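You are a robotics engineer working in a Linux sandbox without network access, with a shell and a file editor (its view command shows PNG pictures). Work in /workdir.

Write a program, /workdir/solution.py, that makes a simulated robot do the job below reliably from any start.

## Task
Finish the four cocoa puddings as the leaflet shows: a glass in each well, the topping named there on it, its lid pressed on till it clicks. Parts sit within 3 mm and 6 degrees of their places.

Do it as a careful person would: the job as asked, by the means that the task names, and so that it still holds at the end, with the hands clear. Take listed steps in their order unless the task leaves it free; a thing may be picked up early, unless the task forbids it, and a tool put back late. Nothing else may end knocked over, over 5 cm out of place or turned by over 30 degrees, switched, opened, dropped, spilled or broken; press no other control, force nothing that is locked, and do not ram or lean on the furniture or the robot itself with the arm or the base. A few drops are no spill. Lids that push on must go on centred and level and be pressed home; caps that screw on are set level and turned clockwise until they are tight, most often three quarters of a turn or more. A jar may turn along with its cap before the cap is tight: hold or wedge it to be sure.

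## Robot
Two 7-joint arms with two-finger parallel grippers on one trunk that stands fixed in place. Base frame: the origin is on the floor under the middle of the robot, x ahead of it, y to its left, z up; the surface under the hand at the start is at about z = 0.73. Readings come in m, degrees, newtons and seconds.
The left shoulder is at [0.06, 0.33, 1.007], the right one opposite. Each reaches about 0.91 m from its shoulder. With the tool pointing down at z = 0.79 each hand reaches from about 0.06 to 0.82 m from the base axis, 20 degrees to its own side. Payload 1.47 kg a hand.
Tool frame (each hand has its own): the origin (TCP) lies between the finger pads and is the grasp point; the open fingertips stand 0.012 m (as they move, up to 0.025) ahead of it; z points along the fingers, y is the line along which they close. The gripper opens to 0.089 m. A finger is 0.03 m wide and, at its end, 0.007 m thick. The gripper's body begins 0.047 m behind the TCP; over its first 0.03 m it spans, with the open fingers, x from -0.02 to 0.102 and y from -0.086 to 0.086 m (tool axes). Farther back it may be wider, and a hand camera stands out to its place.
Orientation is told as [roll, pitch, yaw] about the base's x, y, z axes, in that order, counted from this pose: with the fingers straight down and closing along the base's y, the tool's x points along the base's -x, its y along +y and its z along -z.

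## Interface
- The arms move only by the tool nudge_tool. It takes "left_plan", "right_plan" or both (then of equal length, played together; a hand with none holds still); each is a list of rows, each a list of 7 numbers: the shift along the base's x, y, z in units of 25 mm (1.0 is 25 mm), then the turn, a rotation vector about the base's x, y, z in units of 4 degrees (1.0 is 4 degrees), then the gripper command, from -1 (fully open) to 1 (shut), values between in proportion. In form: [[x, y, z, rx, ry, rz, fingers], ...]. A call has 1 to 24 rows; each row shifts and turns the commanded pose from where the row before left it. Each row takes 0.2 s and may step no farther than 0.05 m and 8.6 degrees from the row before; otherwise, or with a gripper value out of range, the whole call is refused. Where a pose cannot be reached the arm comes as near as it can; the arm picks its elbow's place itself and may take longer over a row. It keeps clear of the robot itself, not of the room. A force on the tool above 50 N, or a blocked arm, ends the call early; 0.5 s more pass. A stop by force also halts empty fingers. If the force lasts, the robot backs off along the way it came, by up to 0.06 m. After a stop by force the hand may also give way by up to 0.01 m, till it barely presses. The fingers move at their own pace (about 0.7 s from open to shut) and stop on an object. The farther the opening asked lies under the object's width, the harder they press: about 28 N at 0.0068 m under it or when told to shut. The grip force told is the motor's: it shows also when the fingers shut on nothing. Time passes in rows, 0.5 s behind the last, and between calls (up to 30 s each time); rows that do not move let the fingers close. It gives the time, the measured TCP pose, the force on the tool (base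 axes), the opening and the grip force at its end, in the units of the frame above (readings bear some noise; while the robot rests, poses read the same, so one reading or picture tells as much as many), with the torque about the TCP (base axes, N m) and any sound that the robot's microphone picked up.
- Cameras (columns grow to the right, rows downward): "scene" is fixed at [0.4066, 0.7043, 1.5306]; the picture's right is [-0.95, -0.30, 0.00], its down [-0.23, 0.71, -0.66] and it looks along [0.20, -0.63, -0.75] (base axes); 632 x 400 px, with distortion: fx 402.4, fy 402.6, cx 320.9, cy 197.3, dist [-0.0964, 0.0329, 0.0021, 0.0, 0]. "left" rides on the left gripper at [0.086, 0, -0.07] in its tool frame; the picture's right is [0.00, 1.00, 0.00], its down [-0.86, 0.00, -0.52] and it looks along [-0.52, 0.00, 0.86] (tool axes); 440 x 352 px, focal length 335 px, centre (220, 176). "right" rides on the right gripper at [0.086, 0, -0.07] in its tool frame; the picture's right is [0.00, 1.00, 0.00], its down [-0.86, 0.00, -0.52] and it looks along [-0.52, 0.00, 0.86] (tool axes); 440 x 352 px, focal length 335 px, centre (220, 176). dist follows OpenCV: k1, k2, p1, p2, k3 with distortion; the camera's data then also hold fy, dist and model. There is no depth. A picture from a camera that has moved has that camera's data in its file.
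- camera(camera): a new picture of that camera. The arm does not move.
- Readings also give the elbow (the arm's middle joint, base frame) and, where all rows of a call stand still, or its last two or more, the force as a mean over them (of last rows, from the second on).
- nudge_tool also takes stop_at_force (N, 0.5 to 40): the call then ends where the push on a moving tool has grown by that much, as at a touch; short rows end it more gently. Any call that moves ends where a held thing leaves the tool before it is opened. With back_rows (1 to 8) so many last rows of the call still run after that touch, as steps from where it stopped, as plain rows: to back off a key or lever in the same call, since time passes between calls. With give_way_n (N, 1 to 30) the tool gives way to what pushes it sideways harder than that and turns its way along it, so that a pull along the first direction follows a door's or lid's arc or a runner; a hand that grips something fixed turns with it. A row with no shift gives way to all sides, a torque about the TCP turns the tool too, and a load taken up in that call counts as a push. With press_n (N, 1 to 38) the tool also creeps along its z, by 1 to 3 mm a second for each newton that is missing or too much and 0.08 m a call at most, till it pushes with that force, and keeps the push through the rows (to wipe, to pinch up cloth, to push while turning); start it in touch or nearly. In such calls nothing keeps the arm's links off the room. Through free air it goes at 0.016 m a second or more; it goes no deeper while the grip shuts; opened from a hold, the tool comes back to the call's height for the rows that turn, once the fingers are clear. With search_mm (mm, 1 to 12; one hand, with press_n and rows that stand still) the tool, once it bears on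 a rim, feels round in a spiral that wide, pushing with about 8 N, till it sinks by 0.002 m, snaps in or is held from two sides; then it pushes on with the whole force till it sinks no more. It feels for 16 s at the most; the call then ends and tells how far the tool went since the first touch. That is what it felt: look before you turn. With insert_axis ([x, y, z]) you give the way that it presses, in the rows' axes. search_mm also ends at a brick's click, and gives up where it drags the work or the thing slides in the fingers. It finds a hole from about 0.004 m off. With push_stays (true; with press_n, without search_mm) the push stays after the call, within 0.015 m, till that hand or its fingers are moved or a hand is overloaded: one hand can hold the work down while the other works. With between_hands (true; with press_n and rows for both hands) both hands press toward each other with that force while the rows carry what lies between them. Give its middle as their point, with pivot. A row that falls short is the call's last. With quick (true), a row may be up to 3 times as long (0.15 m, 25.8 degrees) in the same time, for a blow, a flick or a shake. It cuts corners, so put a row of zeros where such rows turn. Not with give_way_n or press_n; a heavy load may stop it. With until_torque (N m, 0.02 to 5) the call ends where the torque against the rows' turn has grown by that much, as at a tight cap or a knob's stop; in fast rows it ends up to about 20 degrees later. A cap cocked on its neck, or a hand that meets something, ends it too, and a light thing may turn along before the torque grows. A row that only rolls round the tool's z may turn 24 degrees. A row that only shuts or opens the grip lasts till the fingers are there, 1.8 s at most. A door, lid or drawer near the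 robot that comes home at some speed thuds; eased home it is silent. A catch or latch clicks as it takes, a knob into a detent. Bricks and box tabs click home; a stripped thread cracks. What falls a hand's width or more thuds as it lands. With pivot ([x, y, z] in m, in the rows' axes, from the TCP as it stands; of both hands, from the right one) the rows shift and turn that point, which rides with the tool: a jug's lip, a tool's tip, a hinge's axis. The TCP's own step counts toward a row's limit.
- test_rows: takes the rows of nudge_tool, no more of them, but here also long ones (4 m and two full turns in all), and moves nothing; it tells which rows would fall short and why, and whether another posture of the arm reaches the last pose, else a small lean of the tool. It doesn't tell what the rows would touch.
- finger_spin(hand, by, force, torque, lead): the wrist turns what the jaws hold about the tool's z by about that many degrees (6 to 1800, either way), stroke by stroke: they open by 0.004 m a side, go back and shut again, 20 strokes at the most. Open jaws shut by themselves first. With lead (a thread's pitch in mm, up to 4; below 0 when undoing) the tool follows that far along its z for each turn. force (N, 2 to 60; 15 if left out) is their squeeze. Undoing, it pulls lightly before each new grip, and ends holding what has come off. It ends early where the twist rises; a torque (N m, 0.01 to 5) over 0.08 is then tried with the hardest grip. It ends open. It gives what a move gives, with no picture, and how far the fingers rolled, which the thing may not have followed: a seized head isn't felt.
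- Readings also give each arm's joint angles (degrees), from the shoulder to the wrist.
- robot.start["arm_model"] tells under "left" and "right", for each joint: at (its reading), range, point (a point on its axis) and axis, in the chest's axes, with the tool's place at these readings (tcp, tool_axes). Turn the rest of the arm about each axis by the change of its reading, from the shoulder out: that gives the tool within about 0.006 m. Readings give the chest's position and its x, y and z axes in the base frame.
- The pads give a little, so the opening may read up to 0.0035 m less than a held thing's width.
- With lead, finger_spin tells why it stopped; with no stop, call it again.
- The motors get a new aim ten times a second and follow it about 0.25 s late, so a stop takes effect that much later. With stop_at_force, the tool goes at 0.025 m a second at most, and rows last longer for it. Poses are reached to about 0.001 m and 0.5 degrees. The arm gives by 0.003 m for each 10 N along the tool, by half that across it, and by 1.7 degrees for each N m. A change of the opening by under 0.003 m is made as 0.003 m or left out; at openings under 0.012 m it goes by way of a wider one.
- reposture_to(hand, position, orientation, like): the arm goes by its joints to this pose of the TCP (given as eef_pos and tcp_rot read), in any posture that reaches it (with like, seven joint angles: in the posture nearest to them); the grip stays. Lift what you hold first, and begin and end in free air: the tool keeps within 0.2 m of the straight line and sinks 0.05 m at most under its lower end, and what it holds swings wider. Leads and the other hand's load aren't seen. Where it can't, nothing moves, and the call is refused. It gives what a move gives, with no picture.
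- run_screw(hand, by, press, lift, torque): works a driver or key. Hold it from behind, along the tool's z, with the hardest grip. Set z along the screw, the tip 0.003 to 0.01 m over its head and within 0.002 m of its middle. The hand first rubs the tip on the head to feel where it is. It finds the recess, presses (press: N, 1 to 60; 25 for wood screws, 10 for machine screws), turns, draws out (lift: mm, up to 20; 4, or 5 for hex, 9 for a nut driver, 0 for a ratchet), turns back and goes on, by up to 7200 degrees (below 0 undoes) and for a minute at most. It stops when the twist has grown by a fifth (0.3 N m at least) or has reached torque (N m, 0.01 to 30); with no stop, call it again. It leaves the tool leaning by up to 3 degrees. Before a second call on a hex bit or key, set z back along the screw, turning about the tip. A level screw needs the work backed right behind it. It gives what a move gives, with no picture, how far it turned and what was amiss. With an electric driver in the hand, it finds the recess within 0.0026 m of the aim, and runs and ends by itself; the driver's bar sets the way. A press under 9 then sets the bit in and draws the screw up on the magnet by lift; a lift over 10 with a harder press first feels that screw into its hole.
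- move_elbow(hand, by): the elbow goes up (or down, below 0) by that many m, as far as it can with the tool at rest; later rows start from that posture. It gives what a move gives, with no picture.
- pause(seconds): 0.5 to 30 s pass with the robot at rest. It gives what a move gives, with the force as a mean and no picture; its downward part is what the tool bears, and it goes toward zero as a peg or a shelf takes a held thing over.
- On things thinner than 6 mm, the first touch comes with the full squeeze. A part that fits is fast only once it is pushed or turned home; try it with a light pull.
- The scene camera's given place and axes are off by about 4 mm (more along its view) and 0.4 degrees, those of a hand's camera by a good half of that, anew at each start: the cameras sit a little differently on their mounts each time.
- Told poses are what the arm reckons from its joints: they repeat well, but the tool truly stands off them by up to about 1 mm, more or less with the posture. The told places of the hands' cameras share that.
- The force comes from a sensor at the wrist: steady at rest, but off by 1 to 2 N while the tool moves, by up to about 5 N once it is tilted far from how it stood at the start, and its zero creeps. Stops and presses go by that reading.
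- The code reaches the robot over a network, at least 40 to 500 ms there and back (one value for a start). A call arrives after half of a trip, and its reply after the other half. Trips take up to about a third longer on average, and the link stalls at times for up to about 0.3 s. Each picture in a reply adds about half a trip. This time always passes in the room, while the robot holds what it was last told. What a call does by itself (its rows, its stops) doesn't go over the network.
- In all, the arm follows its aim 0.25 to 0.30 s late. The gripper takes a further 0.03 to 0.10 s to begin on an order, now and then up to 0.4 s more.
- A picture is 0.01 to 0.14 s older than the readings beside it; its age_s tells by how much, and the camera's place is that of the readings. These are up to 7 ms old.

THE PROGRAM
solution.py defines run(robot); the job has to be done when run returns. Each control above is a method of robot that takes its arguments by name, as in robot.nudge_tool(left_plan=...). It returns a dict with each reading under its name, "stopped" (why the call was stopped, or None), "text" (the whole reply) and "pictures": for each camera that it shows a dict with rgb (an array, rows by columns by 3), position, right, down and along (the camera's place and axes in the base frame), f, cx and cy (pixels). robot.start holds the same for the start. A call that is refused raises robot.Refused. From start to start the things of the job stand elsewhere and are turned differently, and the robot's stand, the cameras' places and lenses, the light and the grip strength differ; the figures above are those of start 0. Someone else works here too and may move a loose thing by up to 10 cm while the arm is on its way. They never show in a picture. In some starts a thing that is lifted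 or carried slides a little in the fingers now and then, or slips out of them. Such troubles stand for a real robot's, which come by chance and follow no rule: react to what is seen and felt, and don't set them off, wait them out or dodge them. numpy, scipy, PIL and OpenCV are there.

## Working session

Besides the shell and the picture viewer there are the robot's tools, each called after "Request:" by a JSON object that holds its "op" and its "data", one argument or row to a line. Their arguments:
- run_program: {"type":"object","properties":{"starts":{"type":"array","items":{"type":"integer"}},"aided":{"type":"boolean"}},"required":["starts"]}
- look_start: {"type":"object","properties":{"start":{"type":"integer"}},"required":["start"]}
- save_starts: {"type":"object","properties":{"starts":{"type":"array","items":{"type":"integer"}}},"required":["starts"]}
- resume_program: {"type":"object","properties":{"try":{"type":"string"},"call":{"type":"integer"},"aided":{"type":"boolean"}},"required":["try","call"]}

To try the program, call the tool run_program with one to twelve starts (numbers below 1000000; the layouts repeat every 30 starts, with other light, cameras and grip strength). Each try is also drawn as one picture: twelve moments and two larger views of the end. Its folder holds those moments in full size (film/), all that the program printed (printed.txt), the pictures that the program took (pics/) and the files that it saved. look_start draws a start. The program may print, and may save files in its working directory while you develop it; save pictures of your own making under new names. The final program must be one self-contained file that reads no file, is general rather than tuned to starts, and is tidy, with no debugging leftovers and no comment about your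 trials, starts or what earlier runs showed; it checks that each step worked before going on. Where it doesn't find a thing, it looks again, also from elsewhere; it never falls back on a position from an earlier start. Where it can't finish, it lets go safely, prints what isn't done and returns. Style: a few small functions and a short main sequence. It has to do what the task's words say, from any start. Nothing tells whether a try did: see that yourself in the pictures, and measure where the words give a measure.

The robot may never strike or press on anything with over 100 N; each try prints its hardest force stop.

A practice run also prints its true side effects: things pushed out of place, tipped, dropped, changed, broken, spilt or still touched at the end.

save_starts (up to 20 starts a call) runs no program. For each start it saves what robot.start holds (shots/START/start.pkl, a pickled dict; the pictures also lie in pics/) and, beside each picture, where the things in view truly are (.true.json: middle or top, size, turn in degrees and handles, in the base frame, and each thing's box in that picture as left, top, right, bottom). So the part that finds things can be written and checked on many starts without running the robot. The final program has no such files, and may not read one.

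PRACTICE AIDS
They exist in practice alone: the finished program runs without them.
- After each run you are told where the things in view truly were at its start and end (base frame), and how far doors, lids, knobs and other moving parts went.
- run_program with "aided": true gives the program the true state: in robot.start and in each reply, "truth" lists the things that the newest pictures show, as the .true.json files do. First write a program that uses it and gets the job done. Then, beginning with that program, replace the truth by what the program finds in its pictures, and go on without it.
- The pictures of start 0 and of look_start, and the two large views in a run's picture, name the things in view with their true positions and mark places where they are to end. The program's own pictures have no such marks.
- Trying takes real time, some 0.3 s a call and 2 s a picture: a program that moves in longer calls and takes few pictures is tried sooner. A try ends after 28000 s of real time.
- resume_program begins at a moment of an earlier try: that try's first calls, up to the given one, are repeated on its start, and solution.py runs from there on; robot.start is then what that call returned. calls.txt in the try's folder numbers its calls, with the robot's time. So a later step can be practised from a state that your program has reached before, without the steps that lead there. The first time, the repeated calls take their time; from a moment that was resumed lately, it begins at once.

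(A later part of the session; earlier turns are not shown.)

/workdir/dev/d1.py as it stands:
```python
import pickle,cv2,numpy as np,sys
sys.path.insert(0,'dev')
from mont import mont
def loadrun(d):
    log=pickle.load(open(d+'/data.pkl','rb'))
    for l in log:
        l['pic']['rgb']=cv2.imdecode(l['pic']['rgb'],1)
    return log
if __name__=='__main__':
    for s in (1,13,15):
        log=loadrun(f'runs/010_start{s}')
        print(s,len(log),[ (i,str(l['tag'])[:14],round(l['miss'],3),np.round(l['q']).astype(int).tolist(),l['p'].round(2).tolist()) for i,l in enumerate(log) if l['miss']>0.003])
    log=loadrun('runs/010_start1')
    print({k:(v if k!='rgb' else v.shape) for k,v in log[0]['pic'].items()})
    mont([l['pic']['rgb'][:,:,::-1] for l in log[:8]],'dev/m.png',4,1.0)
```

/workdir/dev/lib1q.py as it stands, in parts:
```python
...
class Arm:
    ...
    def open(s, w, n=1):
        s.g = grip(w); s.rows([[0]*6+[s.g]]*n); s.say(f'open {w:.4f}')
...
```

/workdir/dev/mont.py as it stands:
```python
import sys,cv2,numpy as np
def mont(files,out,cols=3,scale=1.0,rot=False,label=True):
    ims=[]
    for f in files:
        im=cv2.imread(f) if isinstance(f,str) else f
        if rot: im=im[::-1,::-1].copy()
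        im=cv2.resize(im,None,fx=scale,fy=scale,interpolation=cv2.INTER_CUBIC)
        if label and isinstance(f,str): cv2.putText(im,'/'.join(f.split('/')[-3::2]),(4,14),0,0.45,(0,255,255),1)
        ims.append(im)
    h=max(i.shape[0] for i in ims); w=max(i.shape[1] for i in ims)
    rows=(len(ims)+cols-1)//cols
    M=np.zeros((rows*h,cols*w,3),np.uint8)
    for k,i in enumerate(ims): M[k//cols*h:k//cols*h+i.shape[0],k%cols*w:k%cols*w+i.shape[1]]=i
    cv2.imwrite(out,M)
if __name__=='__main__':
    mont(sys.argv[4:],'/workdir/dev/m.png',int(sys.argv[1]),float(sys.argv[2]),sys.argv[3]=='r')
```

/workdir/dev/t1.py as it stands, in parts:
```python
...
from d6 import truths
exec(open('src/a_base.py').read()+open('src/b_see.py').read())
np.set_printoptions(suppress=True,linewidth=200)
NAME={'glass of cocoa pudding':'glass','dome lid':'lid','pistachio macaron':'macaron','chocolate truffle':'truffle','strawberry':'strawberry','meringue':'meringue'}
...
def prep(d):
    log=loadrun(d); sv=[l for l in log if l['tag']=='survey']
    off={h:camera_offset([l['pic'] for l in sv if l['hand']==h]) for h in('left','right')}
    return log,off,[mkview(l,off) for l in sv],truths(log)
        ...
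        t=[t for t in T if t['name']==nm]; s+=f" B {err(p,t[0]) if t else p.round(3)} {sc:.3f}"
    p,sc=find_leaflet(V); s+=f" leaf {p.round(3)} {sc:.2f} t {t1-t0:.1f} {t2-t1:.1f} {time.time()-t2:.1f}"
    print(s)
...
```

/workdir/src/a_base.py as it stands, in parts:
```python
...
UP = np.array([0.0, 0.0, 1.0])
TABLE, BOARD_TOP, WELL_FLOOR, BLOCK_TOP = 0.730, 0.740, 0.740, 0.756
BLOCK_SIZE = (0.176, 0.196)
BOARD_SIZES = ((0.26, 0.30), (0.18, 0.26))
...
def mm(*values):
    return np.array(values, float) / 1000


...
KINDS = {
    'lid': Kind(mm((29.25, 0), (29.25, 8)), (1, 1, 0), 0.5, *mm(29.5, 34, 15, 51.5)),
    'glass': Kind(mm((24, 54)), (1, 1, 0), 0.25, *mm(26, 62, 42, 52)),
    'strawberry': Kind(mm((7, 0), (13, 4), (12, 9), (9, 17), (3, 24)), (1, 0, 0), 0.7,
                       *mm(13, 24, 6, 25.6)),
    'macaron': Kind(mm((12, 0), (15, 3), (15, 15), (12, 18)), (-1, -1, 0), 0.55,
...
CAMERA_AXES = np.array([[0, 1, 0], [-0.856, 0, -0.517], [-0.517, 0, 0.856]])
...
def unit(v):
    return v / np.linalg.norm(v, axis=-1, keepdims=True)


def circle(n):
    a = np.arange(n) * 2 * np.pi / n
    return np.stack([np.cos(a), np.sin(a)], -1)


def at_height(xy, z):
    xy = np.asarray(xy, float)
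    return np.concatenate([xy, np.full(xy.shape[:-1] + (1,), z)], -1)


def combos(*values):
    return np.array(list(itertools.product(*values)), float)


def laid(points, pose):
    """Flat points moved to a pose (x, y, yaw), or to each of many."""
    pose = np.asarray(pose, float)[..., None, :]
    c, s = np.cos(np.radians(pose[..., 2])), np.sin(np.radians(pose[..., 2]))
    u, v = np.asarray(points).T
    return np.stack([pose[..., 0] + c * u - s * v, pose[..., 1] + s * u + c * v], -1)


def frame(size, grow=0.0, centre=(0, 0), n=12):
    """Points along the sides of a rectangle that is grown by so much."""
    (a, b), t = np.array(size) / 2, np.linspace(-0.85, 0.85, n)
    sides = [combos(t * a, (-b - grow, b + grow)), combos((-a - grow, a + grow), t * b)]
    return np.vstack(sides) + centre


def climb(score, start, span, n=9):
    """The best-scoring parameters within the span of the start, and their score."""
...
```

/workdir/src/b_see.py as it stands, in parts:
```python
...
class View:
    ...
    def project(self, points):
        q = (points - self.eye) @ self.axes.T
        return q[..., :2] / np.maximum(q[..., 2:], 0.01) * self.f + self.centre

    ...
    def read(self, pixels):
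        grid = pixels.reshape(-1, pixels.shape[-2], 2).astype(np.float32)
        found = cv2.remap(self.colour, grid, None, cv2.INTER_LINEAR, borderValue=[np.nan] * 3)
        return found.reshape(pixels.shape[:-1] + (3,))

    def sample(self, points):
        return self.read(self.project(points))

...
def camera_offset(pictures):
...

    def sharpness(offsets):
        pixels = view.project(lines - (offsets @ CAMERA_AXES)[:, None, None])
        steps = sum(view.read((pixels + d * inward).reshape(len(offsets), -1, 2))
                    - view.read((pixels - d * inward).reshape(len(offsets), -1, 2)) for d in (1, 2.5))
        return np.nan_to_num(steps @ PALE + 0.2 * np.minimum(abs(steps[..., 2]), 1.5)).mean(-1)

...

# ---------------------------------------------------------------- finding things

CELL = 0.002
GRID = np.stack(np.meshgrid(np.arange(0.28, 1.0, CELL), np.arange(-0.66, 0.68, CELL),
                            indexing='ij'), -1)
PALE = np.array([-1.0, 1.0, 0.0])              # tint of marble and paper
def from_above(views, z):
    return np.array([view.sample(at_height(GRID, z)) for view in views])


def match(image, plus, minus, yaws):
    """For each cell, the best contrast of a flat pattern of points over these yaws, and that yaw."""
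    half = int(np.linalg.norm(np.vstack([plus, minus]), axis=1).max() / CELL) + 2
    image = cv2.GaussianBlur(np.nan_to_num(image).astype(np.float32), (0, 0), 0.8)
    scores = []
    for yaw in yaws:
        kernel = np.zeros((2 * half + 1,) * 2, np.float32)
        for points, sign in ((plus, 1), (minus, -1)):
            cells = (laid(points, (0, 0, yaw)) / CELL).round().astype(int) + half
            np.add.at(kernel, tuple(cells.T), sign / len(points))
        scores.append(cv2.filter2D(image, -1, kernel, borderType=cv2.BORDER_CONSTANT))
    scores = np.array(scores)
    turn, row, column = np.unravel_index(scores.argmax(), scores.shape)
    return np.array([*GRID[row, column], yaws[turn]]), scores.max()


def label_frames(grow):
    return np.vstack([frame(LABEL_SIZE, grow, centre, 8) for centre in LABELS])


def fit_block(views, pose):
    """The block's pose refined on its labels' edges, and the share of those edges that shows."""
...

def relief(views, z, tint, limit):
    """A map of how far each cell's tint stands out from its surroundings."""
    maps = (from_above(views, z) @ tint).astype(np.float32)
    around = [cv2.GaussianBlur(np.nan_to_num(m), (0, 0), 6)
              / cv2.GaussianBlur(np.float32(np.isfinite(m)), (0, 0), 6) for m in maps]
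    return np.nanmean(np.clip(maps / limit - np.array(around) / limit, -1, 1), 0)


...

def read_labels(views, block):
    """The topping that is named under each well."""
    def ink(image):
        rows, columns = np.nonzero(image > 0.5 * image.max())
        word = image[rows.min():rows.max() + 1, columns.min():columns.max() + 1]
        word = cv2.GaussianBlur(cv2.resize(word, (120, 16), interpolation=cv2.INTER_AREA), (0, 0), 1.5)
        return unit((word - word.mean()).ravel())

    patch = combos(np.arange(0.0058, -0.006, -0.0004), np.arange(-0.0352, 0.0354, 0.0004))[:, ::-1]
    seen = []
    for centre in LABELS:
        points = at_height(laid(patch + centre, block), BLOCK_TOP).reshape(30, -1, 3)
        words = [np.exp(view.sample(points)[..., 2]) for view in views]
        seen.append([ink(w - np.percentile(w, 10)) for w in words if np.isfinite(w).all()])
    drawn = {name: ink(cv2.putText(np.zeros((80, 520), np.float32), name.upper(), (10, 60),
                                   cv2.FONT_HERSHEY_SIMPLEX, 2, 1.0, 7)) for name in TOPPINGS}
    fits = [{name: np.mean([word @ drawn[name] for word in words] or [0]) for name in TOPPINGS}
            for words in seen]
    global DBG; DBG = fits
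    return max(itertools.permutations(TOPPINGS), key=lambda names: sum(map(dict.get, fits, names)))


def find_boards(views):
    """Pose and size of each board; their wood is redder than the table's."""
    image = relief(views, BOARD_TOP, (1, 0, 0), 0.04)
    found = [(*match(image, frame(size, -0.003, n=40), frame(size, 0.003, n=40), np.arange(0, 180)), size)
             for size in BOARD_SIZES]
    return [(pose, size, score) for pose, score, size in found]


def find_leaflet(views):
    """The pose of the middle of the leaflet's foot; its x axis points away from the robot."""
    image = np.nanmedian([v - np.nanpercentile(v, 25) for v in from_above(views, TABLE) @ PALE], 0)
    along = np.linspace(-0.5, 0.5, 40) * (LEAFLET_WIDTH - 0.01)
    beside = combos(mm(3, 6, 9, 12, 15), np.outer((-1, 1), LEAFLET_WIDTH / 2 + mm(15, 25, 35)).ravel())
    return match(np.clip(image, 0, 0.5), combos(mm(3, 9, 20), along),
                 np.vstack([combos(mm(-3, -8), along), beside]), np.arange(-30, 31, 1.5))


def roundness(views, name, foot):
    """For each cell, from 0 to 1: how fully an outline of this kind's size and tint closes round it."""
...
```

View /workdir/dev/m.png

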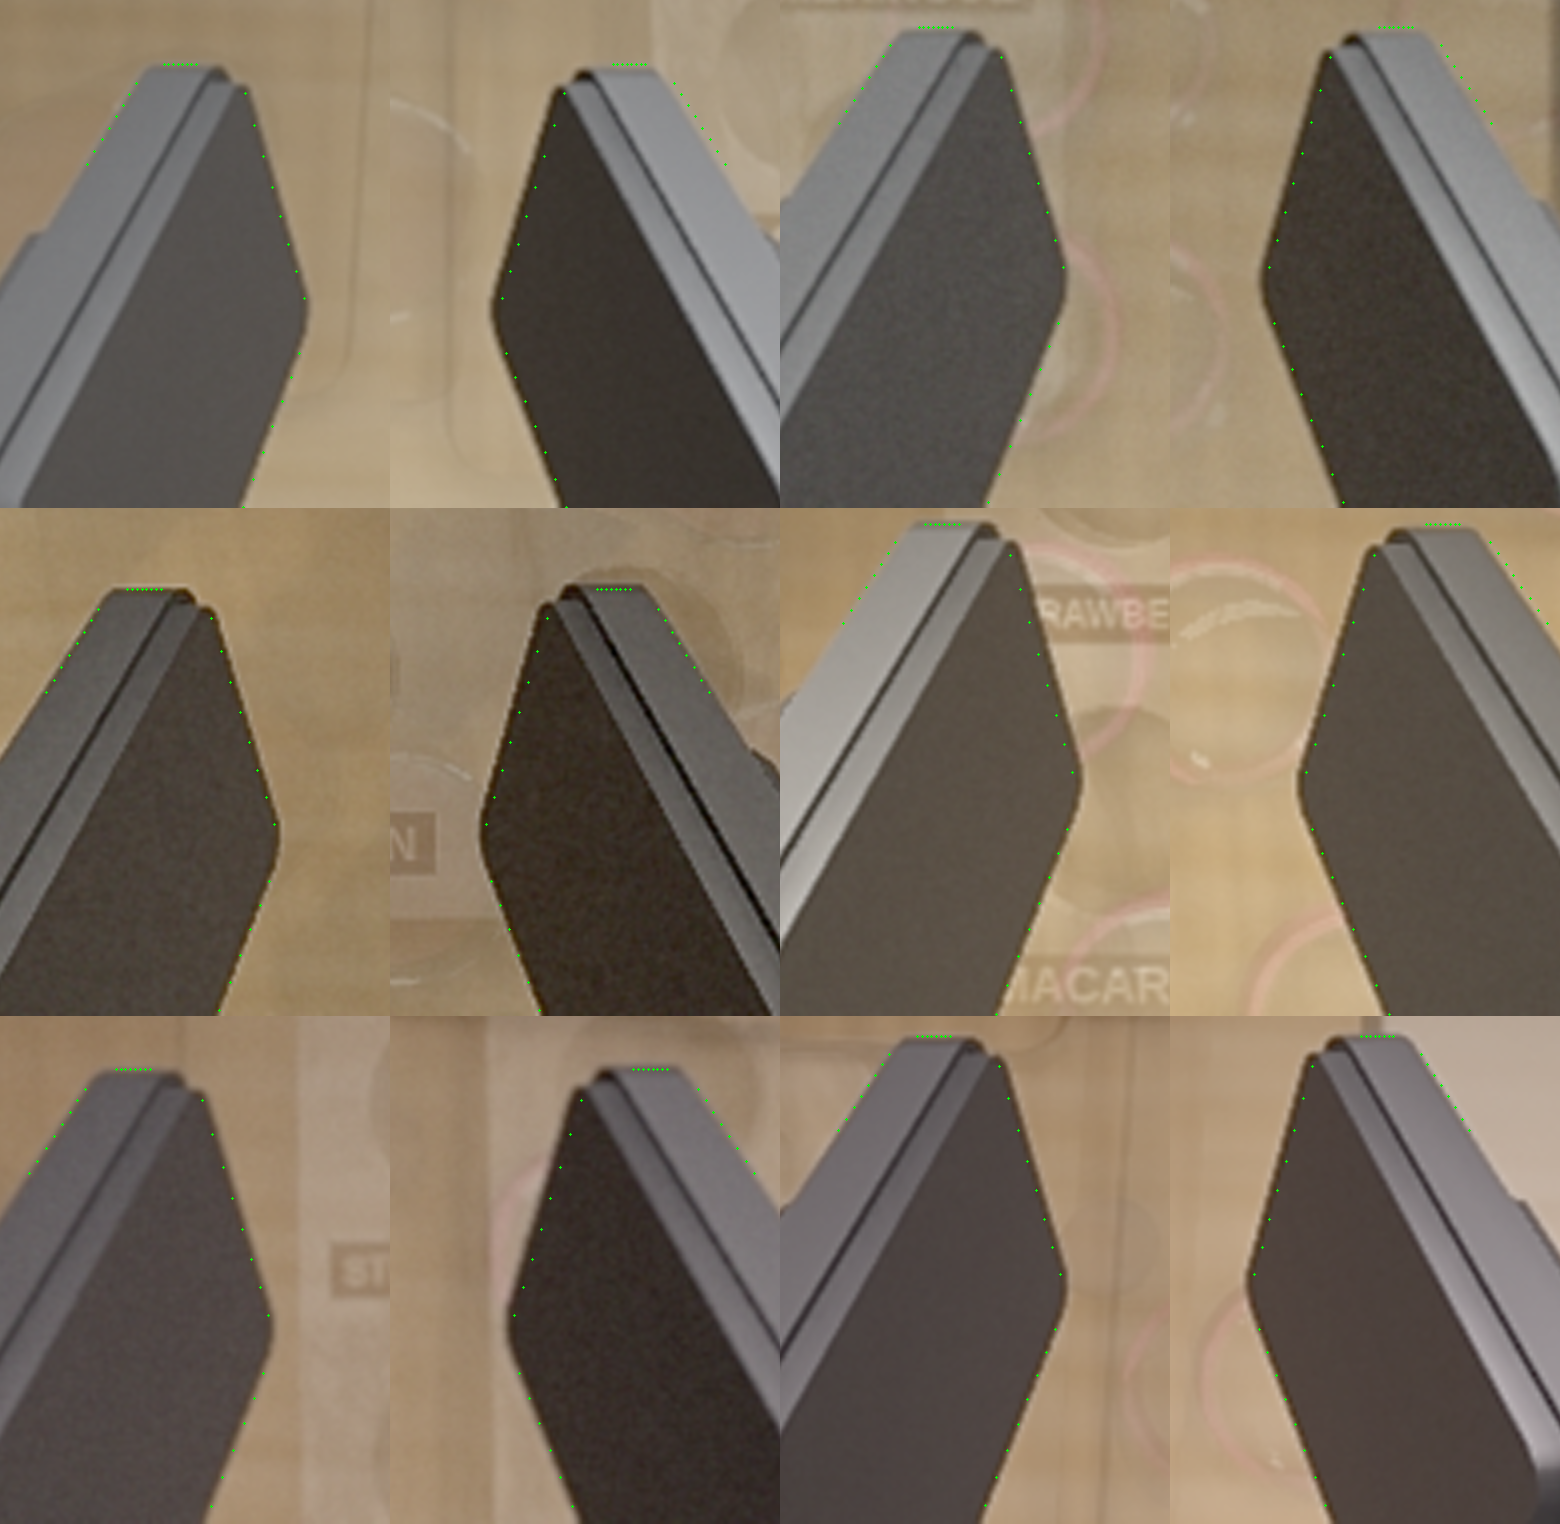

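```bash
cd /workdir && python3 - <<'EOF'
s=open('src/b_see.py').read()
a=s.index('    def sharpness'); b=s.index('# ---------------------------------------------------------------- finding')
s=s[:a]+'''    def sides(offsets, by):
        pixels = view.project(lines - (offsets @ CAMERA_AXES)[:, None, None])
        return [view.read((pixels + d * inward).reshape(len(offsets), -1, 2)) for d in (by, -by)]

    def greyer(offsets):
        return np.nan_to_num(np.subtract(*sides(offsets, 3)) @ PALE).mean(-1)

    def sharper(offsets):
        return sum(np.nan_to_num(abs(np.subtract(*np.exp(sides(offsets, by))[..., 2]))).mean(-1)
                   for by in (0.7, 1.5))

    global DBG2; DBG2 = view, lines
    rough, _ = climb(lambda o: greyer(o) + sharper(o) / 100, (0, 0, 0), mm(9, 9, 9), n=15)
    return climb(sharper, rough, mm(0.7, 1, 2))[0]


'''+s[b:]
a=s.index('def relief'); b=s.index('def read_labels')
s=s[:a]+'''def relief(maps, limit):
    """How far each cell stands out from its surroundings, over all these maps."""
    around = [cv2.GaussianBlur(np.nan_to_num(m), (0, 0), 6)
              / cv2.GaussianBlur(np.isfinite(m) * 1.0, (0, 0), 6) for m in np.float64(maps)]
    return np.nanmean(np.clip((maps - np.array(around)) / limit, -1, 1), 0)


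def paleness(maps):
    """How much paler than the wood each cell of each map is."""
    return np.array([m - np.nanpercentile(m, 25) for m in maps @ PALE])


def find_block(views):
    plus = np.vstack([label_frames(0.003), frame(BLOCK_SIZE, -0.003)])
    minus = np.vstack([label_frames(-0.002), frame(BLOCK_SIZE, 0.004)])
    image = relief(from_above(views, BLOCK_TOP) @ (PALE + UP), 0.6)
    return fit_block(views, match(image, plus, minus, np.arange(0, 360, 3))[0])


'''+s[b:]
s=s.replace('''    image = relief(views, BOARD_TOP, (1, 0, 0), 0.04)
''','''    maps = from_above(views, BOARD_TOP)
    pale = np.array([cv2.dilate(np.uint8(m > 0.4), np.ones((5, 5))) for m in paleness(maps)])
    image = relief(np.where(pale, np.nan, maps[..., 0]), 0.04)
''')
s=s.replace("np.nanmedian([v - np.nanpercentile(v, 25) for v in from_above(views, TABLE) @ PALE], 0)","np.nanmedian(paleness(from_above(views, TABLE)), 0)")
open('src/b_see.py','w').write(s)
EOF
python3 dev/t1.py
```

```text
t1 [ 0.9 -2.   4.3] [-1.7  3.3  5.8] blk [-1.6  0.1  0.2] 0.73 stmematr 0.23 B [-11.   0.  -1.] 0.585 B [  59. -472.   83.] 0.643 leaf [0.838 0.01  0.   ] 0.36 t 0.6 2.1 3.6
13 [ 2.  -0.4 -4.3] [ 0.8 -0.5  1.1] blk [-0.6 -0.8  0.2] 0.75 stmematr 0.41 B [-1.  0.  1.] 0.758 B [-3. -1. -1.] 0.822 leaf [0.84  0.012 0.   ] 0.29 t 0.5 1.9 3.4
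15 [-2.5  2.7  2.9] [ 4.1  0.2 -2.4] blk [-0.4  2.  -0.3] 0.83 stmematr 0.41 B [ 35. 432.  -2.] 0.629 B [-2.  1.  0.] 0.963 leaf [ 0.826  0.114 -3.   ] 0.36 t 0.5 1.9 3.5
30 [ 0.4 -0.5 -1.7] [ 4.5 -0.5 -0.1] blk [-1.2  0.1  0.4] 0.81 stmematr 0.31 B [-1.  1.  1.] 0.832 B [-1. -1.  1.] 1.025 leaf [0.78  0.204 0.   ] 0.42 t 0.4 1.9 3.6
32 [2.9 0.9 0.6] [-1.5  1.5 -3.9] blk [-0.8 -0.6 -0.4] 0.73 stmematr 0.44 B [ -1. 428.  -5.] 0.555 B [-2. -2. -1.] 0.679 leaf [0.794 0.108 0.   ] 0.45 t 0.4 1.9 3.6
33 [0.  0.8 7.7] [1.1 2.4 1.8] blk [-1.8  0.7  0.4] 0.66 stmematr 0.24 B [-7.  1.  0.] 0.808 B [-2. -1.  0.] 1.059 leaf [0.788 0.208 0.   ] 0.43 t 0.5 2.0 3.5
35 [-0.4  1.6  0.5] [-1.6  0.5  5.3] blk [-0.8  0.3  0. ] 0.73 stmematr 0.53 B [-3. -2. -1.] 0.558 B [-2.  1.  1.] 0.854 leaf [0.836 0.118 0.   ] 0.32 t 0.5 2.0 3.5
36 [1.2 0.9 1.1] [-0.3 -0.8 -0.6] blk [ 0.5  1.1 -0.1] 0.68 stmematr 0.31 B [-3.  2.  1.] 0.806 B [-2.  1.  0.] 0.886 leaf [0.788 0.13  0.   ] 0.44 t 0.4 1.9 3.6
37 [-0.9 -1.1  2.1] [0.6 1.8 3.2] blk [0.1 0.  0. ] 0.69 stmematr 0.28 B [ -1. 410.  86.] 0.624 B [-2.  0. -1.] 0.866 leaf [0.888 0.188 0.   ] 0.38 t 0.5 2.0 3.7
38 [ 1.5 -2.1  5.4] [2.3 0.5 3.6] blk [-0.6  1.3 -0. ] 0.74 stmematr 0.43 B [-5.  4. -1.] 0.717 B [-3.  2. -1.] 0.797 leaf [0.788 0.07  0.   ] 0.45 t 0.4 2.0 3.7
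40 [-2.6 -0.  -0.8] [-0.6 -0.1 -0.5] blk [-0.5 -0.9 -0.1] 0.84 stmematr 0.46 B [-1.  2.  1.] 0.569 B [-1. -1.  1.] 0.716 leaf [0.792 0.082 0.   ] 0.45 t 0.5 2.0 3.6
47 [ 1.2 -0.8  0.3] [-2.1  2.  -1.8] blk [-1.  -0.   0.2] 0.73 stmematr 0.35 B [-5.  0. -1.] 0.668 B [-1.  0.  0.] 0.959 leaf [0.788 0.114 0.   ] 0.45 t 0.5 1.9 3.5
50 [1.2 0.2 2.5] [0.6 3.  1.3] blk [-0.2 -1.4  0.3] 0.57 stmematr 0.19 B [ 1. -1.  0.] 0.669 B [-1. -2. -1.] 1.028 leaf [0.788 0.014 0.   ] 0.42 t 0.4 1.8 3.3
51 [1.1 1.  3.9] [-1.9  1.   2.5] blk [-0.9  1.8  0.4] 0.67 stmematr 0.22 B [-1.  2.  1.] 0.606 B [-2.  2. -1.] 0.643 leaf [0.838 0.07  0.   ] 0.43 t 0.4 1.8 3.5
56 [ 1.3  2.  -2.1] [ 2.3 -1.1 -1.1] blk [-0.6 -0.8  0.2] 0.84 stmematr 0.44 B [ -7. 408.  89.] 0.712 B [ 0. -2.  0.] 0.910 leaf [0.792 0.12  0.   ] 0.42 t 0.4 1.9 3.3
[0.47329585 0.54831667 1.219478  ] [1.79906988 1.38652232 2.87215046]
```

```bash
cd /workdir && python3 - <<'EOF'
s=open('src/b_see.py').read()
a=s.index('def match'); b=s.index('def label_frames')
s=s[:a]+'''def match(image, plus, minus, yaws):
    """(x, y, yaw, contrast) of a flat pattern of points at each cell's best yaw, the best first."""
    half = int(np.linalg.norm(np.vstack([plus, minus]), axis=1).max() / CELL) + 2
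    image = cv2.GaussianBlur(np.nan_to_num(image).astype(np.float32), (0, 0), 0.8)
    scores = []
    for yaw in yaws:
        kernel = np.zeros((2 * half + 1,) * 2, np.float32)
        for points, sign in ((plus, 1), (minus, -1)):
            cells = (laid(points, (0, 0, yaw)) / CELL).round().astype(int) + half
            np.add.at(kernel, tuple(cells.T), sign / len(points))
        scores.append(cv2.filter2D(image, -1, kernel, borderType=cv2.BORDER_CONSTANT))
    found = np.dstack([GRID, yaws[np.argmax(scores, 0)], np.max(scores, 0)]).reshape(-1, 4)
    return found[np.argsort(-found[:, 3])]


'''+s[b:]
s=s.replace("np.arange(0, 360, 3))[0])","np.arange(0, 360, 3))[0, :3])")
a=s.index('def find_boards'); b=s.index('def find_leaflet')
s=s[:a]+'''def fit_board(views, pose, size):
    def sharpness(poses):
        steps = [view.sample(at_height(laid(frame(size, -0.0008), poses), BOARD_TOP))
                 - view.sample(at_height(laid(frame(size, 0.0008), poses), BOARD_TOP)) for view in views]
        steps = np.nanmean(np.clip(steps, -0.25, 0.25).reshape(len(views), len(poses), 8, -1, 3), 3)
        return np.nanmean(np.nanmean(abs(steps[..., 2]) + 2 * steps[..., 0], 0), -1)

    return climb(sharpness, pose, (0.011, 0.011, 1.5), n=13)[0]


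def find_boards(views):
    """Pose and size of each board; their wood is redder than the table's."""
    maps = from_above(views, BOARD_TOP)
    pale = np.array([cv2.dilate(np.uint8(m > 0.4), np.ones((5, 5))) for m in paleness(maps)])
    image = relief(np.where(pale, np.nan, maps[..., 0]), 0.04)
    large, small = (match(image, frame(size, -0.003, n=40), frame(size, 0.003, n=40),
                          np.arange(0, 180, 1.5)) for size in BOARD_SIZES)

    def apart(found, other):
        return found[np.linalg.norm(found[:, :2] - other[:2], axis=1) > 0.22][0]

    pair = max([(large[0], apart(small, large[0])), (apart(large, small[0]), small[0])],
               key=lambda pair: pair[0][3] + pair[1][3])
    return [(fit_board(views, found[:3], size), size, found[3]) for found, size in zip(pair, BOARD_SIZES)]


'''+s[b:]
s=s.replace("np.arange(-30, 31, 1.5))","np.arange(-30, 31, 1.5))[0]")
open('src/b_see.py','w').write(s)
s=open('src/a_base.py').read()
s=s.replace("""    sides = [combos(t * a, (-b - grow, b + grow)), combos((-a - grow, a + grow), t * b)]""","""    sides = [combos((-b - grow, b + grow), t * a)[:, ::-1], combos((-a - grow, a + grow), t * b)]""")
open('src/a_base.py','w').write(s)
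s=open('dev/t1.py').read()
s=s.replace("p,sc=find_leaflet(V)","p=find_leaflet(V); sc=0")
open('dev/t1.py','w').write(s)
EOF
python3 dev/t1.py | cut -c1-3,36-
```

```text
t1 ] blk [-1.6  0.1  0.2] 0.73 stmematr 0.23 B [-2.   7.6 -0. ] 0.566 B [-1.8  1.9 -0.2] 0.633 leaf [0.838 0.01  0.    0.355] 0.00 t 0.5 2.1 4.0
13 ] blk [-0.6 -0.8  0.2] 0.75 stmematr 0.41 B [0.3 3.6 0.1] 0.680 B [-1.1 -0.2  0.2] 0.791 leaf [0.84  0.012 0.    0.289] 0.00 t 0.6 2.0 3.4
15 ] blk [-0.4  2.  -0.3] 0.83 stmematr 0.41 B [-2.2  5.   0.3] 0.553 B [-2.5  1.3  0.2] 0.946 leaf [ 0.826  0.114 -3.     0.358] 0.00 t 0.5 1.9 3.4
30 ] blk [-1.2  0.1  0.4] 0.81 stmematr 0.31 B [-2.   0.4 -0.2] 0.779 B [0.1 0.5 0.2] 0.988 leaf [0.78  0.204 0.    0.425] 0.00 t 0.4 2.0 3.3
32 lk [-0.8 -0.6 -0.4] 0.73 stmematr 0.44 B [ 27.9 239.   86.7] 0.458 B [-7.4 -0.2 -0.3] 0.679 leaf [0.794 0.108 0.    0.446] 0.00 t 0.4 2.1 3.6
33 [-1.8  0.7  0.4] 0.66 stmematr 0.24 B [-7.5 -0.4  0.2] 0.767 B [-3.6 -0.  -0.7] 1.033 leaf [0.788 0.208 0.    0.432] 0.00 t 0.4 2.1 3.6
35 ] blk [-0.8  0.3  0. ] 0.73 stmematr 0.53 B [-2.2 -1.8  0.1] 0.522 B [-1.1  1.4  0.6] 0.845 leaf [0.836 0.118 0.    0.317] 0.00 t 0.4 2.1 3.8
36 lk [ 0.5  1.1 -0.1] 0.68 stmematr 0.31 B [-0.   3.1 -0.1] 0.736 B [ 0.9  0.9 -0.1] 0.886 leaf [0.788 0.13  0.    0.441] 0.00 t 0.5 2.3 3.9
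37 lk [0.1 0.  0. ] 0.69 stmematr 0.28 B [37.   1.6 -0.8] 0.408 B [-0.3  0.2 -0.3] 0.858 leaf [0.888 0.188 0.    0.383] 0.00 t 0.4 2.2 4.2
38 lk [-0.6  1.3 -0. ] 0.74 stmematr 0.43 B [-0.   5.8  0.2] 0.687 B [-2.4  2.4 -0.3] 0.797 leaf [0.788 0.07  0.    0.446] 0.00 t 0.4 2.2 3.8
40 ] blk [-0.5 -0.9 -0.1] 0.84 stmematr 0.46 B [0.5 1.5 1. ] 0.531 B [-1.   0.7  0.4] 0.675 leaf [0.792 0.082 0.    0.446] 0.00 t 0.4 2.0 3.6
47 ] blk [-1.  -0.   0.2] 0.73 stmematr 0.35 B [-1.5  2.5  0.1] 0.669 B [0.  1.3 0. ] 0.957 leaf [0.788 0.114 0.    0.454] 0.00 t 0.5 2.2 3.8
50 [-0.2 -1.4  0.3] 0.57 stmematr 0.19 B [ 1.5 -2.3 -0.4] 0.653 B [-0.4 -0.8 -0.7] 1.021 leaf [0.788 0.014 0.    0.419] 0.00 t 0.4 2.1 3.8
51 lk [-0.9  1.8  0.4] 0.67 stmematr 0.22 B [-0.9  0.7  0.9] 0.566 B [-8.6  1.9 -0.5] 0.643 leaf [0.838 0.07  0.    0.425] 0.00 t 0.5 2.1 3.7
56 ] blk [-0.6 -0.8  0.2] 0.84 stmematr 0.44 B [1.3 1.5 0. ] 0.620 B [ 0.9 -0.5 -0.3] 0.903 leaf [0.792 0.12  0.    0.418] 0.00 t 0.4 2.0 3.6
[0.[1.79906988 1.38652232 2.87215046]
```

```bash
cd /workdir && python3 - <<'EOF'
s=open('src/b_see.py').read()
a=s.index('def fit_board'); b=s.index('    large, small')
s=s[:a]+'''def fit_board(views, pose, size):
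    """The board's pose refined on those of its edges whose side wall is turned away."""
    def sharpness(poses):
        inner, outer = (at_height(laid(frame(size, d), poses), BOARD_TOP) for d in mm(-0.8, 0.8))
        steps = np.array([np.where(np.sum(unit(outer - inner) * (view.eye - outer), -1) < 0.03,
                                   (view.sample(inner) - view.sample(outer)) @ (1, 0, 1), np.nan)
                          for view in views])
        steps = np.nanmean(np.clip(steps, -0.25, 0.25).reshape(len(views), len(poses), 8, -1), (0, 3))
        return np.nanmean(abs(steps), -1)

    return climb(sharpness, pose, (0.008, 0.008, 1.5), n=13)[0]


def find_boards(views):
    """Pose and size of each board; their wood is redder than the table's."""
    red = np.array([m - np.nanmedian(m) for m in from_above(views, BOARD_TOP)[..., 0]])
    other = [cv2.dilate(np.uint8(abs(cv2.blur(m, (2, 2)) - 0.03) > 0.18), np.ones((5, 5))) for m in red]
    image = relief(np.where(other, np.nan, red), 0.04)
'''+s[b:]
s=s.replace('''    large, small = (match(image, frame(size, -0.003, n=40), frame(size, 0.003, n=40),
                          np.arange(0, 180, 1.5)) for size in BOARD_SIZES)
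''','''    large, small = (match(image, *[np.vstack([frame(size, s * d, n=40) for d in mm(3, 7, 11)])
                                   for s in (-1, 1)], np.arange(0, 180, 1.5)) for size in BOARD_SIZES)
''')
open('src/b_see.py','w').write(s)
EOF
python3 dev/t1.py | sed 's/.*stmematr//; s/leaf.*//'
```

```text
 0.23 B [ 21.5 220.3   0.2] 0.793 B [-3.5 -1.  -0.2] 0.706 
 0.41 B [0.8 0.7 0.2] 0.728 B [-0.3 -2.7  0.2] 0.836 
 0.41 B [-3.   0.1  1.1] 0.771 B [-2.5  1.6  0.3] 1.028 
 0.31 B [-0.9  0.4  0.3] 0.725 B [-2.3  0.6 -0.1] 1.008 
 0.44 B [ 30.9 238.4  -1.8] 0.739 B [-7.7 -0.  -0.5] 0.757 
 0.24 B [-1.8  0.7  0.2] 0.857 B [-0.3  0.4 -0.2] 1.099 
 0.53 B [-0.4  0.  -0.1] 0.640 B [-0.6  1.7  0.7] 0.880 
 0.31 B [-0.   0.1  0.1] 0.802 B [ 0.9  1.  -0.1] 0.953 
 0.28 B [ 22.4 234.3   0.6] 0.719 B [-0.4  0.3 -0.3] 0.863 
 0.43 B [ 44.7 204.1  90. ] 0.825 B [-1.3  7.6 -0. ] 0.947 
 0.46 B [ 26.5 473.6  -0.2] 0.723 B [  36.7 -227.1    0.2] 0.845 
 0.35 B [-1.6 -1.7 -0.3] 0.823 B [-0.1  1.2  0. ] 0.994 
 0.19 B [ 1.  -0.3 -0.3] 0.706 B [-0.6 -2.1 -0.5] 0.975 
 0.22 B [-17.9  26.   88.9] 0.691 B [  48.  -235.8   -6.8] 0.875 
 0.44 B [ 27.6 220.8  -0.3] 0.753 B [ 1.2 -0.4 -0.3] 0.940 
[0.47329585 0.54831667 1.219478  ] [1.79906988 1.38652232 2.87215046]
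```

```bash
cd /workdir && cat > dev/t2.py <<'EOF'
import sys; sys.path.insert(0,'dev')
from t1 import *
from mont import mont
ims=[]
for s in (37,51,40,32):
    log,off,views,T=prep(f'runs/011_start{s}')
    red = np.array([m - np.nanmedian(m) for m in from_above(views, BOARD_TOP)[..., 0]])
    other = [cv2.dilate(np.uint8(abs(cv2.blur(m, (2, 2)) - 0.03) > 0.18), np.ones((5, 5))) for m in red]
    image = relief(np.where(other, np.nan, red), 0.04)
    ims.append(np.nan_to_num(image)/2+0.5)
mont([cv2.cvtColor((np.clip(i,0,1)*255).astype(np.uint8)[::-1,::-1],cv2.COLOR_GRAY2BGR) for i in ims],'dev/m.png',2,1.1)
EOF
python3 dev/t2.py
```

```text
(no output)
```

View /workdir/dev/m.png

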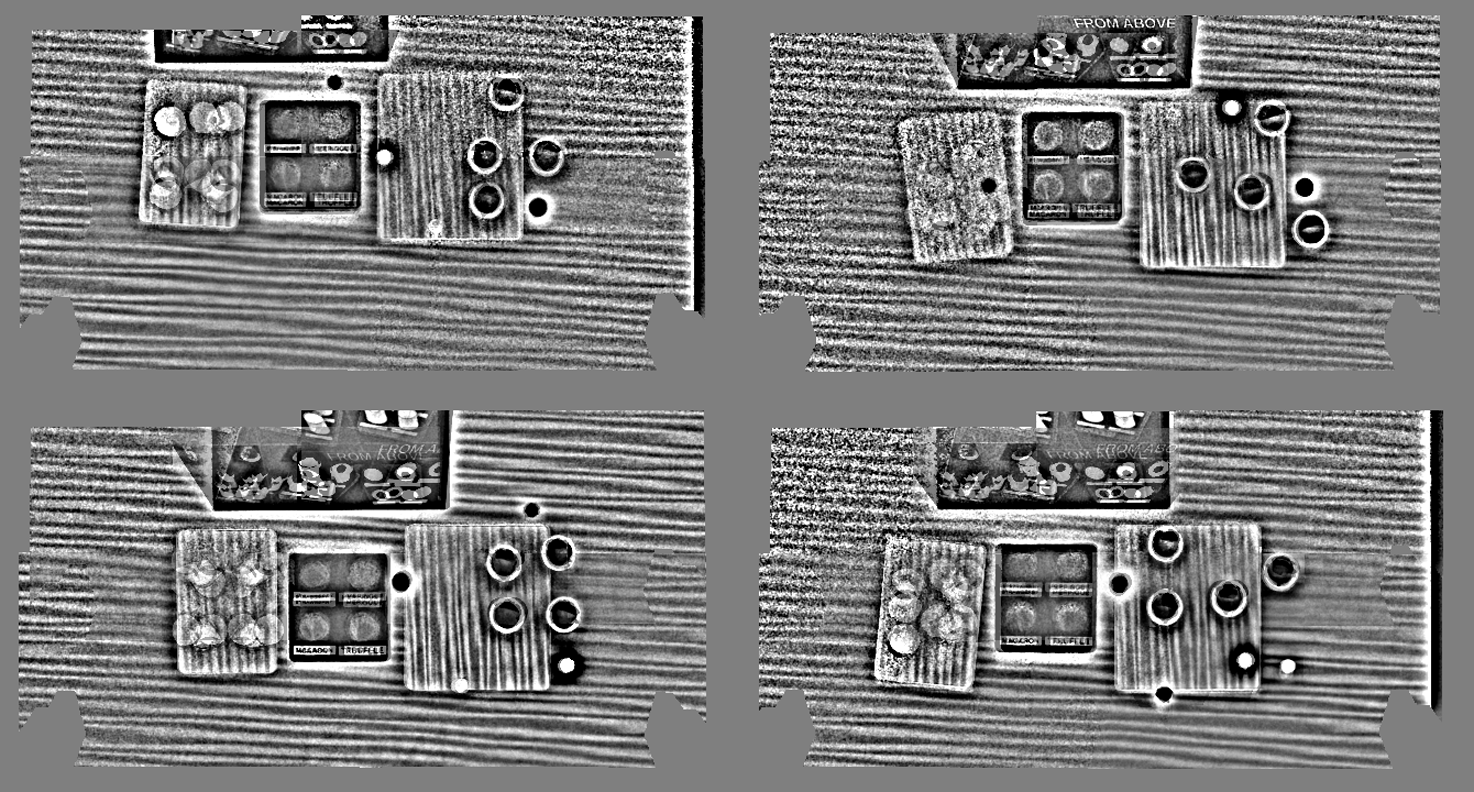

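```bash
cd /workdir && sed -i 's/cv2.blur(m, (2, 2))/cv2.GaussianBlur(m, (3, 3), 0)/' src/b_see.py && python3 dev/t1.py | sed 's/.*stmematr//; s/leaf.*//'
```

```text
 0.23 B [-1.8  4.4 -0.1] 0.703 B [-3.5 -0.9 -0.1] 0.746 
 0.41 B [0.8 0.7 0.2] 0.845 B [-0.3 -2.7  0.2] 0.914 
 0.41 B [-3.   0.1  1.1] 0.807 B [-2.5  1.6  0.3] 1.084 
 0.31 B [-0.9  0.4  0.3] 0.798 B [-2.3  0.6 -0.1] 1.073 
 0.44 B [-26.6  24.5  89.8] 0.624 B [-7.7 -0.  -0.5] 0.803 
 0.24 B [-1.8  0.7  0.2] 0.863 B [-0.3  0.4 -0.2] 1.127 
 0.53 B [-0.6  0.  -0.1] 0.731 B [-0.6  1.7  0.7] 0.927 
 0.31 B [-0.   0.2  0.1] 0.841 B [ 0.9  1.  -0.1] 1.003 
 0.28 B [-0.6  0.4  0.1] 0.468 B [-0.4  0.3 -0.3] 0.932 
 0.43 B [-0.   3.4  0.2] 0.764 B [-1.3  7.6 -0. ] 0.973 
 0.46 B [-0.9  0.4  0.2] 0.607 B [0.1 0.8 0.6] 0.800 
 0.35 B [-1.6 -1.7 -0.3] 0.814 B [-0.1  1.2  0. ] 0.905 
 0.19 B [ 1.  -0.3 -0.3] 0.759 B [-0.6 -2.1 -0.5] 0.994 
 0.22 B [ 0.2  2.6 -0.1] 0.687 B [-1.4  3.2 -0.2] 0.769 
 0.44 B [1.7 1.2 0.2] 0.746 B [ 1.1 -0.4 -0.3] 0.926 
[0.47329585 0.54831667 1.219478  ] [1.79906988 1.38652232 2.87215046]
```

```bash
cd /workdir && python3 - <<'EOF'
s=open('src/b_see.py').read()
a=s.index('def find_boards'); b=s.index('    large, small')
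s=s[:a]+'''def cross_grain(maps):
    """From -1 where the grain runs as on most of the table to 1 where it runs across that."""
    dx, dy = np.nan_to_num(np.gradient(maps, axis=(1, 2)))
    grain = (dx + 1j * dy) ** 2 / (dx ** 2 + dy ** 2 + 1e-4)
    across = -(grain * np.conj(grain.sum() / abs(grain.sum()))).real
    return np.nanmean(np.where(np.isfinite(maps), across, np.nan), 0)


def find_boards(views):
    """Pose and size of each board; their wood is redder than the table's and has its own grain."""
    maps = from_above(views, BOARD_TOP)
    for m in maps:
        odd = abs(cv2.GaussianBlur(m[..., 0], (3, 3), 0) - np.nanmedian(m[..., 0]) - 0.03) > 0.18
        m[cv2.dilate(np.uint8(odd), np.ones((5, 5))) > 0] = np.nan
    image = relief(maps[..., 0], 0.04) + cross_grain(maps[..., 2])
'''+s[b:]
s=s.replace("(0.008, 0.008, 1.5), n=13","(0.004, 0.004, 1), n=9")
open('src/b_see.py','w').write(s)
EOF
python3 dev/t1.py | sed 's/.*stmematr//; s/leaf.*//'
```

```text
 0.23 B [-1.7  1.5 -0.2] 1.257 B [-3.5 -0.8 -0.2] 1.108 
 0.41 B [0.8 0.7 0.2] 1.415 B [-0.4 -2.5 -0.1] 1.483 
 0.41 B [-3.1  0.2  1. ] 1.415 B [-2.6  1.6  0.3] 1.678 
 0.31 B [-0.8  0.4  0.3] 1.436 B [-2.3  0.6 -0.1] 1.528 
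 0.44 B [ 0.7 -1.   0.1] 1.242 B [-0.3 -0.6 -0.4] 1.367 
 0.24 B [-1.8  0.7  0.2] 1.341 B [-0.3  0.4 -0.2] 1.687 
 0.53 B [-0.5  0.  -0.1] 1.320 B [-0.7  1.6  0.6] 1.590 
 0.31 B [-0.   0.2 -0.1] 1.507 B [ 0.9  1.1 -0.1] 1.517 
 0.28 B [0.9 3.1 2. ] 0.972 B [-0.4  0.3 -0.3] 1.449 
 0.43 B [-0.1  3.4  0.3] 1.366 B [-1.9  2.6 -0.3] 1.615 
 0.46 B [-0.8  0.4  0.2] 1.237 B [0.1 0.8 0.6] 1.523 
 0.35 B [-1.7 -1.7 -0.3] 1.331 B [-0.1  1.2  0. ] 1.506 
 0.19 B [ 0.9 -0.3 -0.3] 1.289 B [-0.6 -2.  -0.5] 1.533 
 0.22 B [ 0.1 -0.1  0.1] 1.238 B [-1.3  3.4 -0.2] 1.106 
 0.44 B [ 0.5  1.9 -0.7] 1.301 B [ 1.1 -0.4 -0.3] 1.599 
[0.47329585 0.54831667 1.219478  ] [1.79906988 1.38652232 2.87215046]
```

```bash
cd /workdir && cat > dev/t4.py <<'EOF'
import sys; sys.path.insert(0,'dev')
from t1 import *
for d in sorted(glob.glob('runs/01[01]_*')):
    log,off,V,T=prep(d); leaf=find_leaflet(V); t0=time.time()
    free=GRID[...,0]<leaf[0]; free|=abs(GRID[...,1]-leaf[1])>0.23
    s=d[-2:]
    for name in KINDS:
        sc=roundness(V,name,0.737)*free; tr=[t for t in T if NAME.get(t['name'])==name]; got=[]; er=[]
        for t in tr:
            dist=np.linalg.norm(GRID-t['centre'][:2],axis=-1); m=np.where(dist<0.012,sc,0); got.append(m.max()); er.append(dist.ravel()[m.argmax()]*1000)
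            free=free&(dist>KINDS[name].radius+0.008)
        f=sc*free
        s+=f" | {name[:3]}{len(tr)} {min(got):.2f} e{max(er):.0f} f{f.max():.2f}"+(f"@{GRID.reshape(-1,2)[f.argmax()].round(2)}" if f.max()>0.6*min(got) else '')
    print(s,round(time.time()-t0,1))
EOF
python3 dev/t4.py
```

```text
t1 | lid4 0.74 e3 f0.25 | gla4 0.84 e4 f0.62@[0.67 0.26] | str1 1.00 e2 f0.24 | mac1 0.73 e2 f0.39 | mer1 1.00 e3 f0.62@[0.7  0.07] | tru1 0.94 e6 f0.60@[0.66 0.2 ] 2.2
13 | lid4 0.80 e2 f0.29 | gla4 0.98 e5 f0.28 | str1 1.00 e3 f0.22 | mac1 0.75 e2 f0.30 | mer1 0.91 e6 f0.62@[0.57 0.01] | tru1 0.97 e2 f0.52 2.2
15 | lid4 0.67 e11 f0.22 | gla4 0.88 e5 f0.37 | str1 0.98 e4 f0.30 | mac1 0.88 e4 f0.42 | mer1 1.00 e4 f0.64@[0.79 0.15] | tru1 1.00 e4 f0.70@[ 0.69 -0.  ] 2.0
30 | lid4 0.62 e3 f0.25 | gla4 0.94 e4 f0.34 | str1 1.00 e2 f0.23 | mac1 1.00 e2 f0.44 | mer1 0.97 e1 f0.65@[0.59 0.07] | tru1 0.97 e2 f0.58 2.3
32 | lid4 0.83 e6 f0.24 | gla4 0.92 e4 f0.36 | str1 0.97 e0 f0.26 | mac1 0.95 e2 f0.32 | mer1 1.00 e4 f0.63@[0.72 0.09] | tru1 1.00 e3 f0.67@[0.62 0.28] 2.4
33 | lid4 0.90 e6 f0.19 | gla4 0.93 e5 f0.33 | str1 0.69 e3 f0.25 | mac1 0.99 e4 f0.34 | mer1 1.00 e3 f0.60@[0.7  0.13] | tru1 0.97 e4 f0.69@[0.6  0.36] 2.3
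35 | lid4 0.97 e1 f0.23 | gla4 0.96 e3 f0.32 | str1 1.00 e3 f0.30 | mac1 0.98 e0 f0.31 | mer1 1.00 e3 f0.72@[0.58 0.12] | tru1 1.00 e7 f0.56 2.1
36 | lid4 0.84 e7 f0.23 | gla4 0.95 e3 f0.36 | str1 1.00 e7 f0.21 | mac1 0.88 e5 f0.32 | mer1 1.00 e4 f0.64@[0.7  0.24] | tru1 1.00 e4 f0.55 2.0
37 | lid4 0.77 e4 f0.23 | gla4 0.97 e3 f0.35 | str1 1.00 e1 f0.25 | mac1 0.97 e1 f0.44 | mer1 1.00 e8 f0.61@[0.62 0.19] | tru1 0.90 e1 f0.66@[ 0.68 -0.29] 2.3
38 | lid4 0.71 e3 f0.26 | gla4 0.76 e6 f0.41 | str1 0.97 e2 f0.40 | mac1 1.00 e3 f0.33 | mer1 0.87 e4 f0.65@[0.56 0.18] | tru1 1.00 e4 f0.82@[0.63 0.11] 2.3
40 | lid4 0.07 e10 f0.26@[ 0.72 -0.29] | gla4 0.41 e10 f0.33@[ 0.5  -0.34] | str1 1.00 e2 f0.25 | mac1 0.91 e2 f0.43 | mer1 0.96 e6 f0.60@[ 0.69 -0.02] | tru1 0.94 e1 f0.55 2.3
47 | lid4 0.45 e6 f0.37@[ 0.61 -0.15] | gla4 0.87 e3 f0.39 | str1 0.97 e1 f0.28 | mac1 0.80 e2 f0.37 | mer1 1.00 e4 f0.63@[0.7  0.04] | tru1 1.00 e6 f0.82@[ 0.5  -0.28] 2.3
50 | lid4 0.73 e3 f0.31 | gla4 0.74 e4 f0.32 | str1 1.00 e2 f0.21 | mac1 1.00 e1 f0.35 | mer1 0.98 e4 f0.60@[ 0.72 -0.01] | tru1 0.90 e3 f0.50 2.1
51 | lid4 0.76 e3 f0.21 | gla4 0.89 e4 f0.40 | str1 1.00 e3 f0.24 | mac1 1.00 e2 f0.37 | mer1 1.00 e2 f0.64@[0.79 0.05] | tru1 0.90 e1 f0.56@[ 0.57 -0.33] 2.0
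56 | lid4 0.92 e4 f0.26 | gla4 0.97 e4 f0.29 | str1 1.00 e2 f0.23 | mac1 0.89 e0 f0.35 | mer1 1.00 e4 f0.60 | tru1 0.93 e1 f0.56 2.0
```

```bash
cd /workdir && cat > dev/t5.py <<'EOF'
import sys; sys.path.insert(0,'dev')
from t1 import *
from mont import mont
ims=[]
for s,idx in ((40,(1,2,5,6)),(47,(1,4,5,6))):
    log,off,V,T=prep(f'runs/011_start{s}')
    for i in idx:
        im=(255*(log[i]['pic']['rgb']/255.)**0.7).astype(np.uint8)
        for t in T:
            if t['name'] in NAME: cv2.circle(im,tuple(V[i].project(np.array(t['centre'])).round().astype(int)),2,(0,255,0),-1)
        ims.append(im[:,:,::-1])
    print([(t['name'][:5],t['centre']) for t in T if 'lid' in t['name'] or 'glass of' in t['name']])
mont(ims,'dev/m.png',4,1.0)
EOF
python3 dev/t5.py
```

```text
[('glass', [0.565, 0.311, 0.771]), ('glass', [0.566, 0.223, 0.771]), ('glass', [0.675, 0.312, 0.771]), ('glass', [0.676, 0.224, 0.771]), ('dome ', [0.602, -0.242, 0.757]), ('dome ', [0.696, -0.237, 0.757]), ('dome ', [0.716, -0.337, 0.753]), ('dome ', [0.603, -0.347, 0.752])]
[('glass', [0.56, 0.362, 0.771]), ('glass', [0.548, 0.29, 0.771]), ('glass', [0.66, 0.376, 0.771]), ('glass', [0.658, 0.288, 0.771]), ('dome ', [0.615, -0.097, 0.757]), ('dome ', [0.596, -0.196, 0.757]), ('dome ', [0.734, -0.072, 0.757]), ('dome ', [0.8, -0.184, 0.747])]
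```

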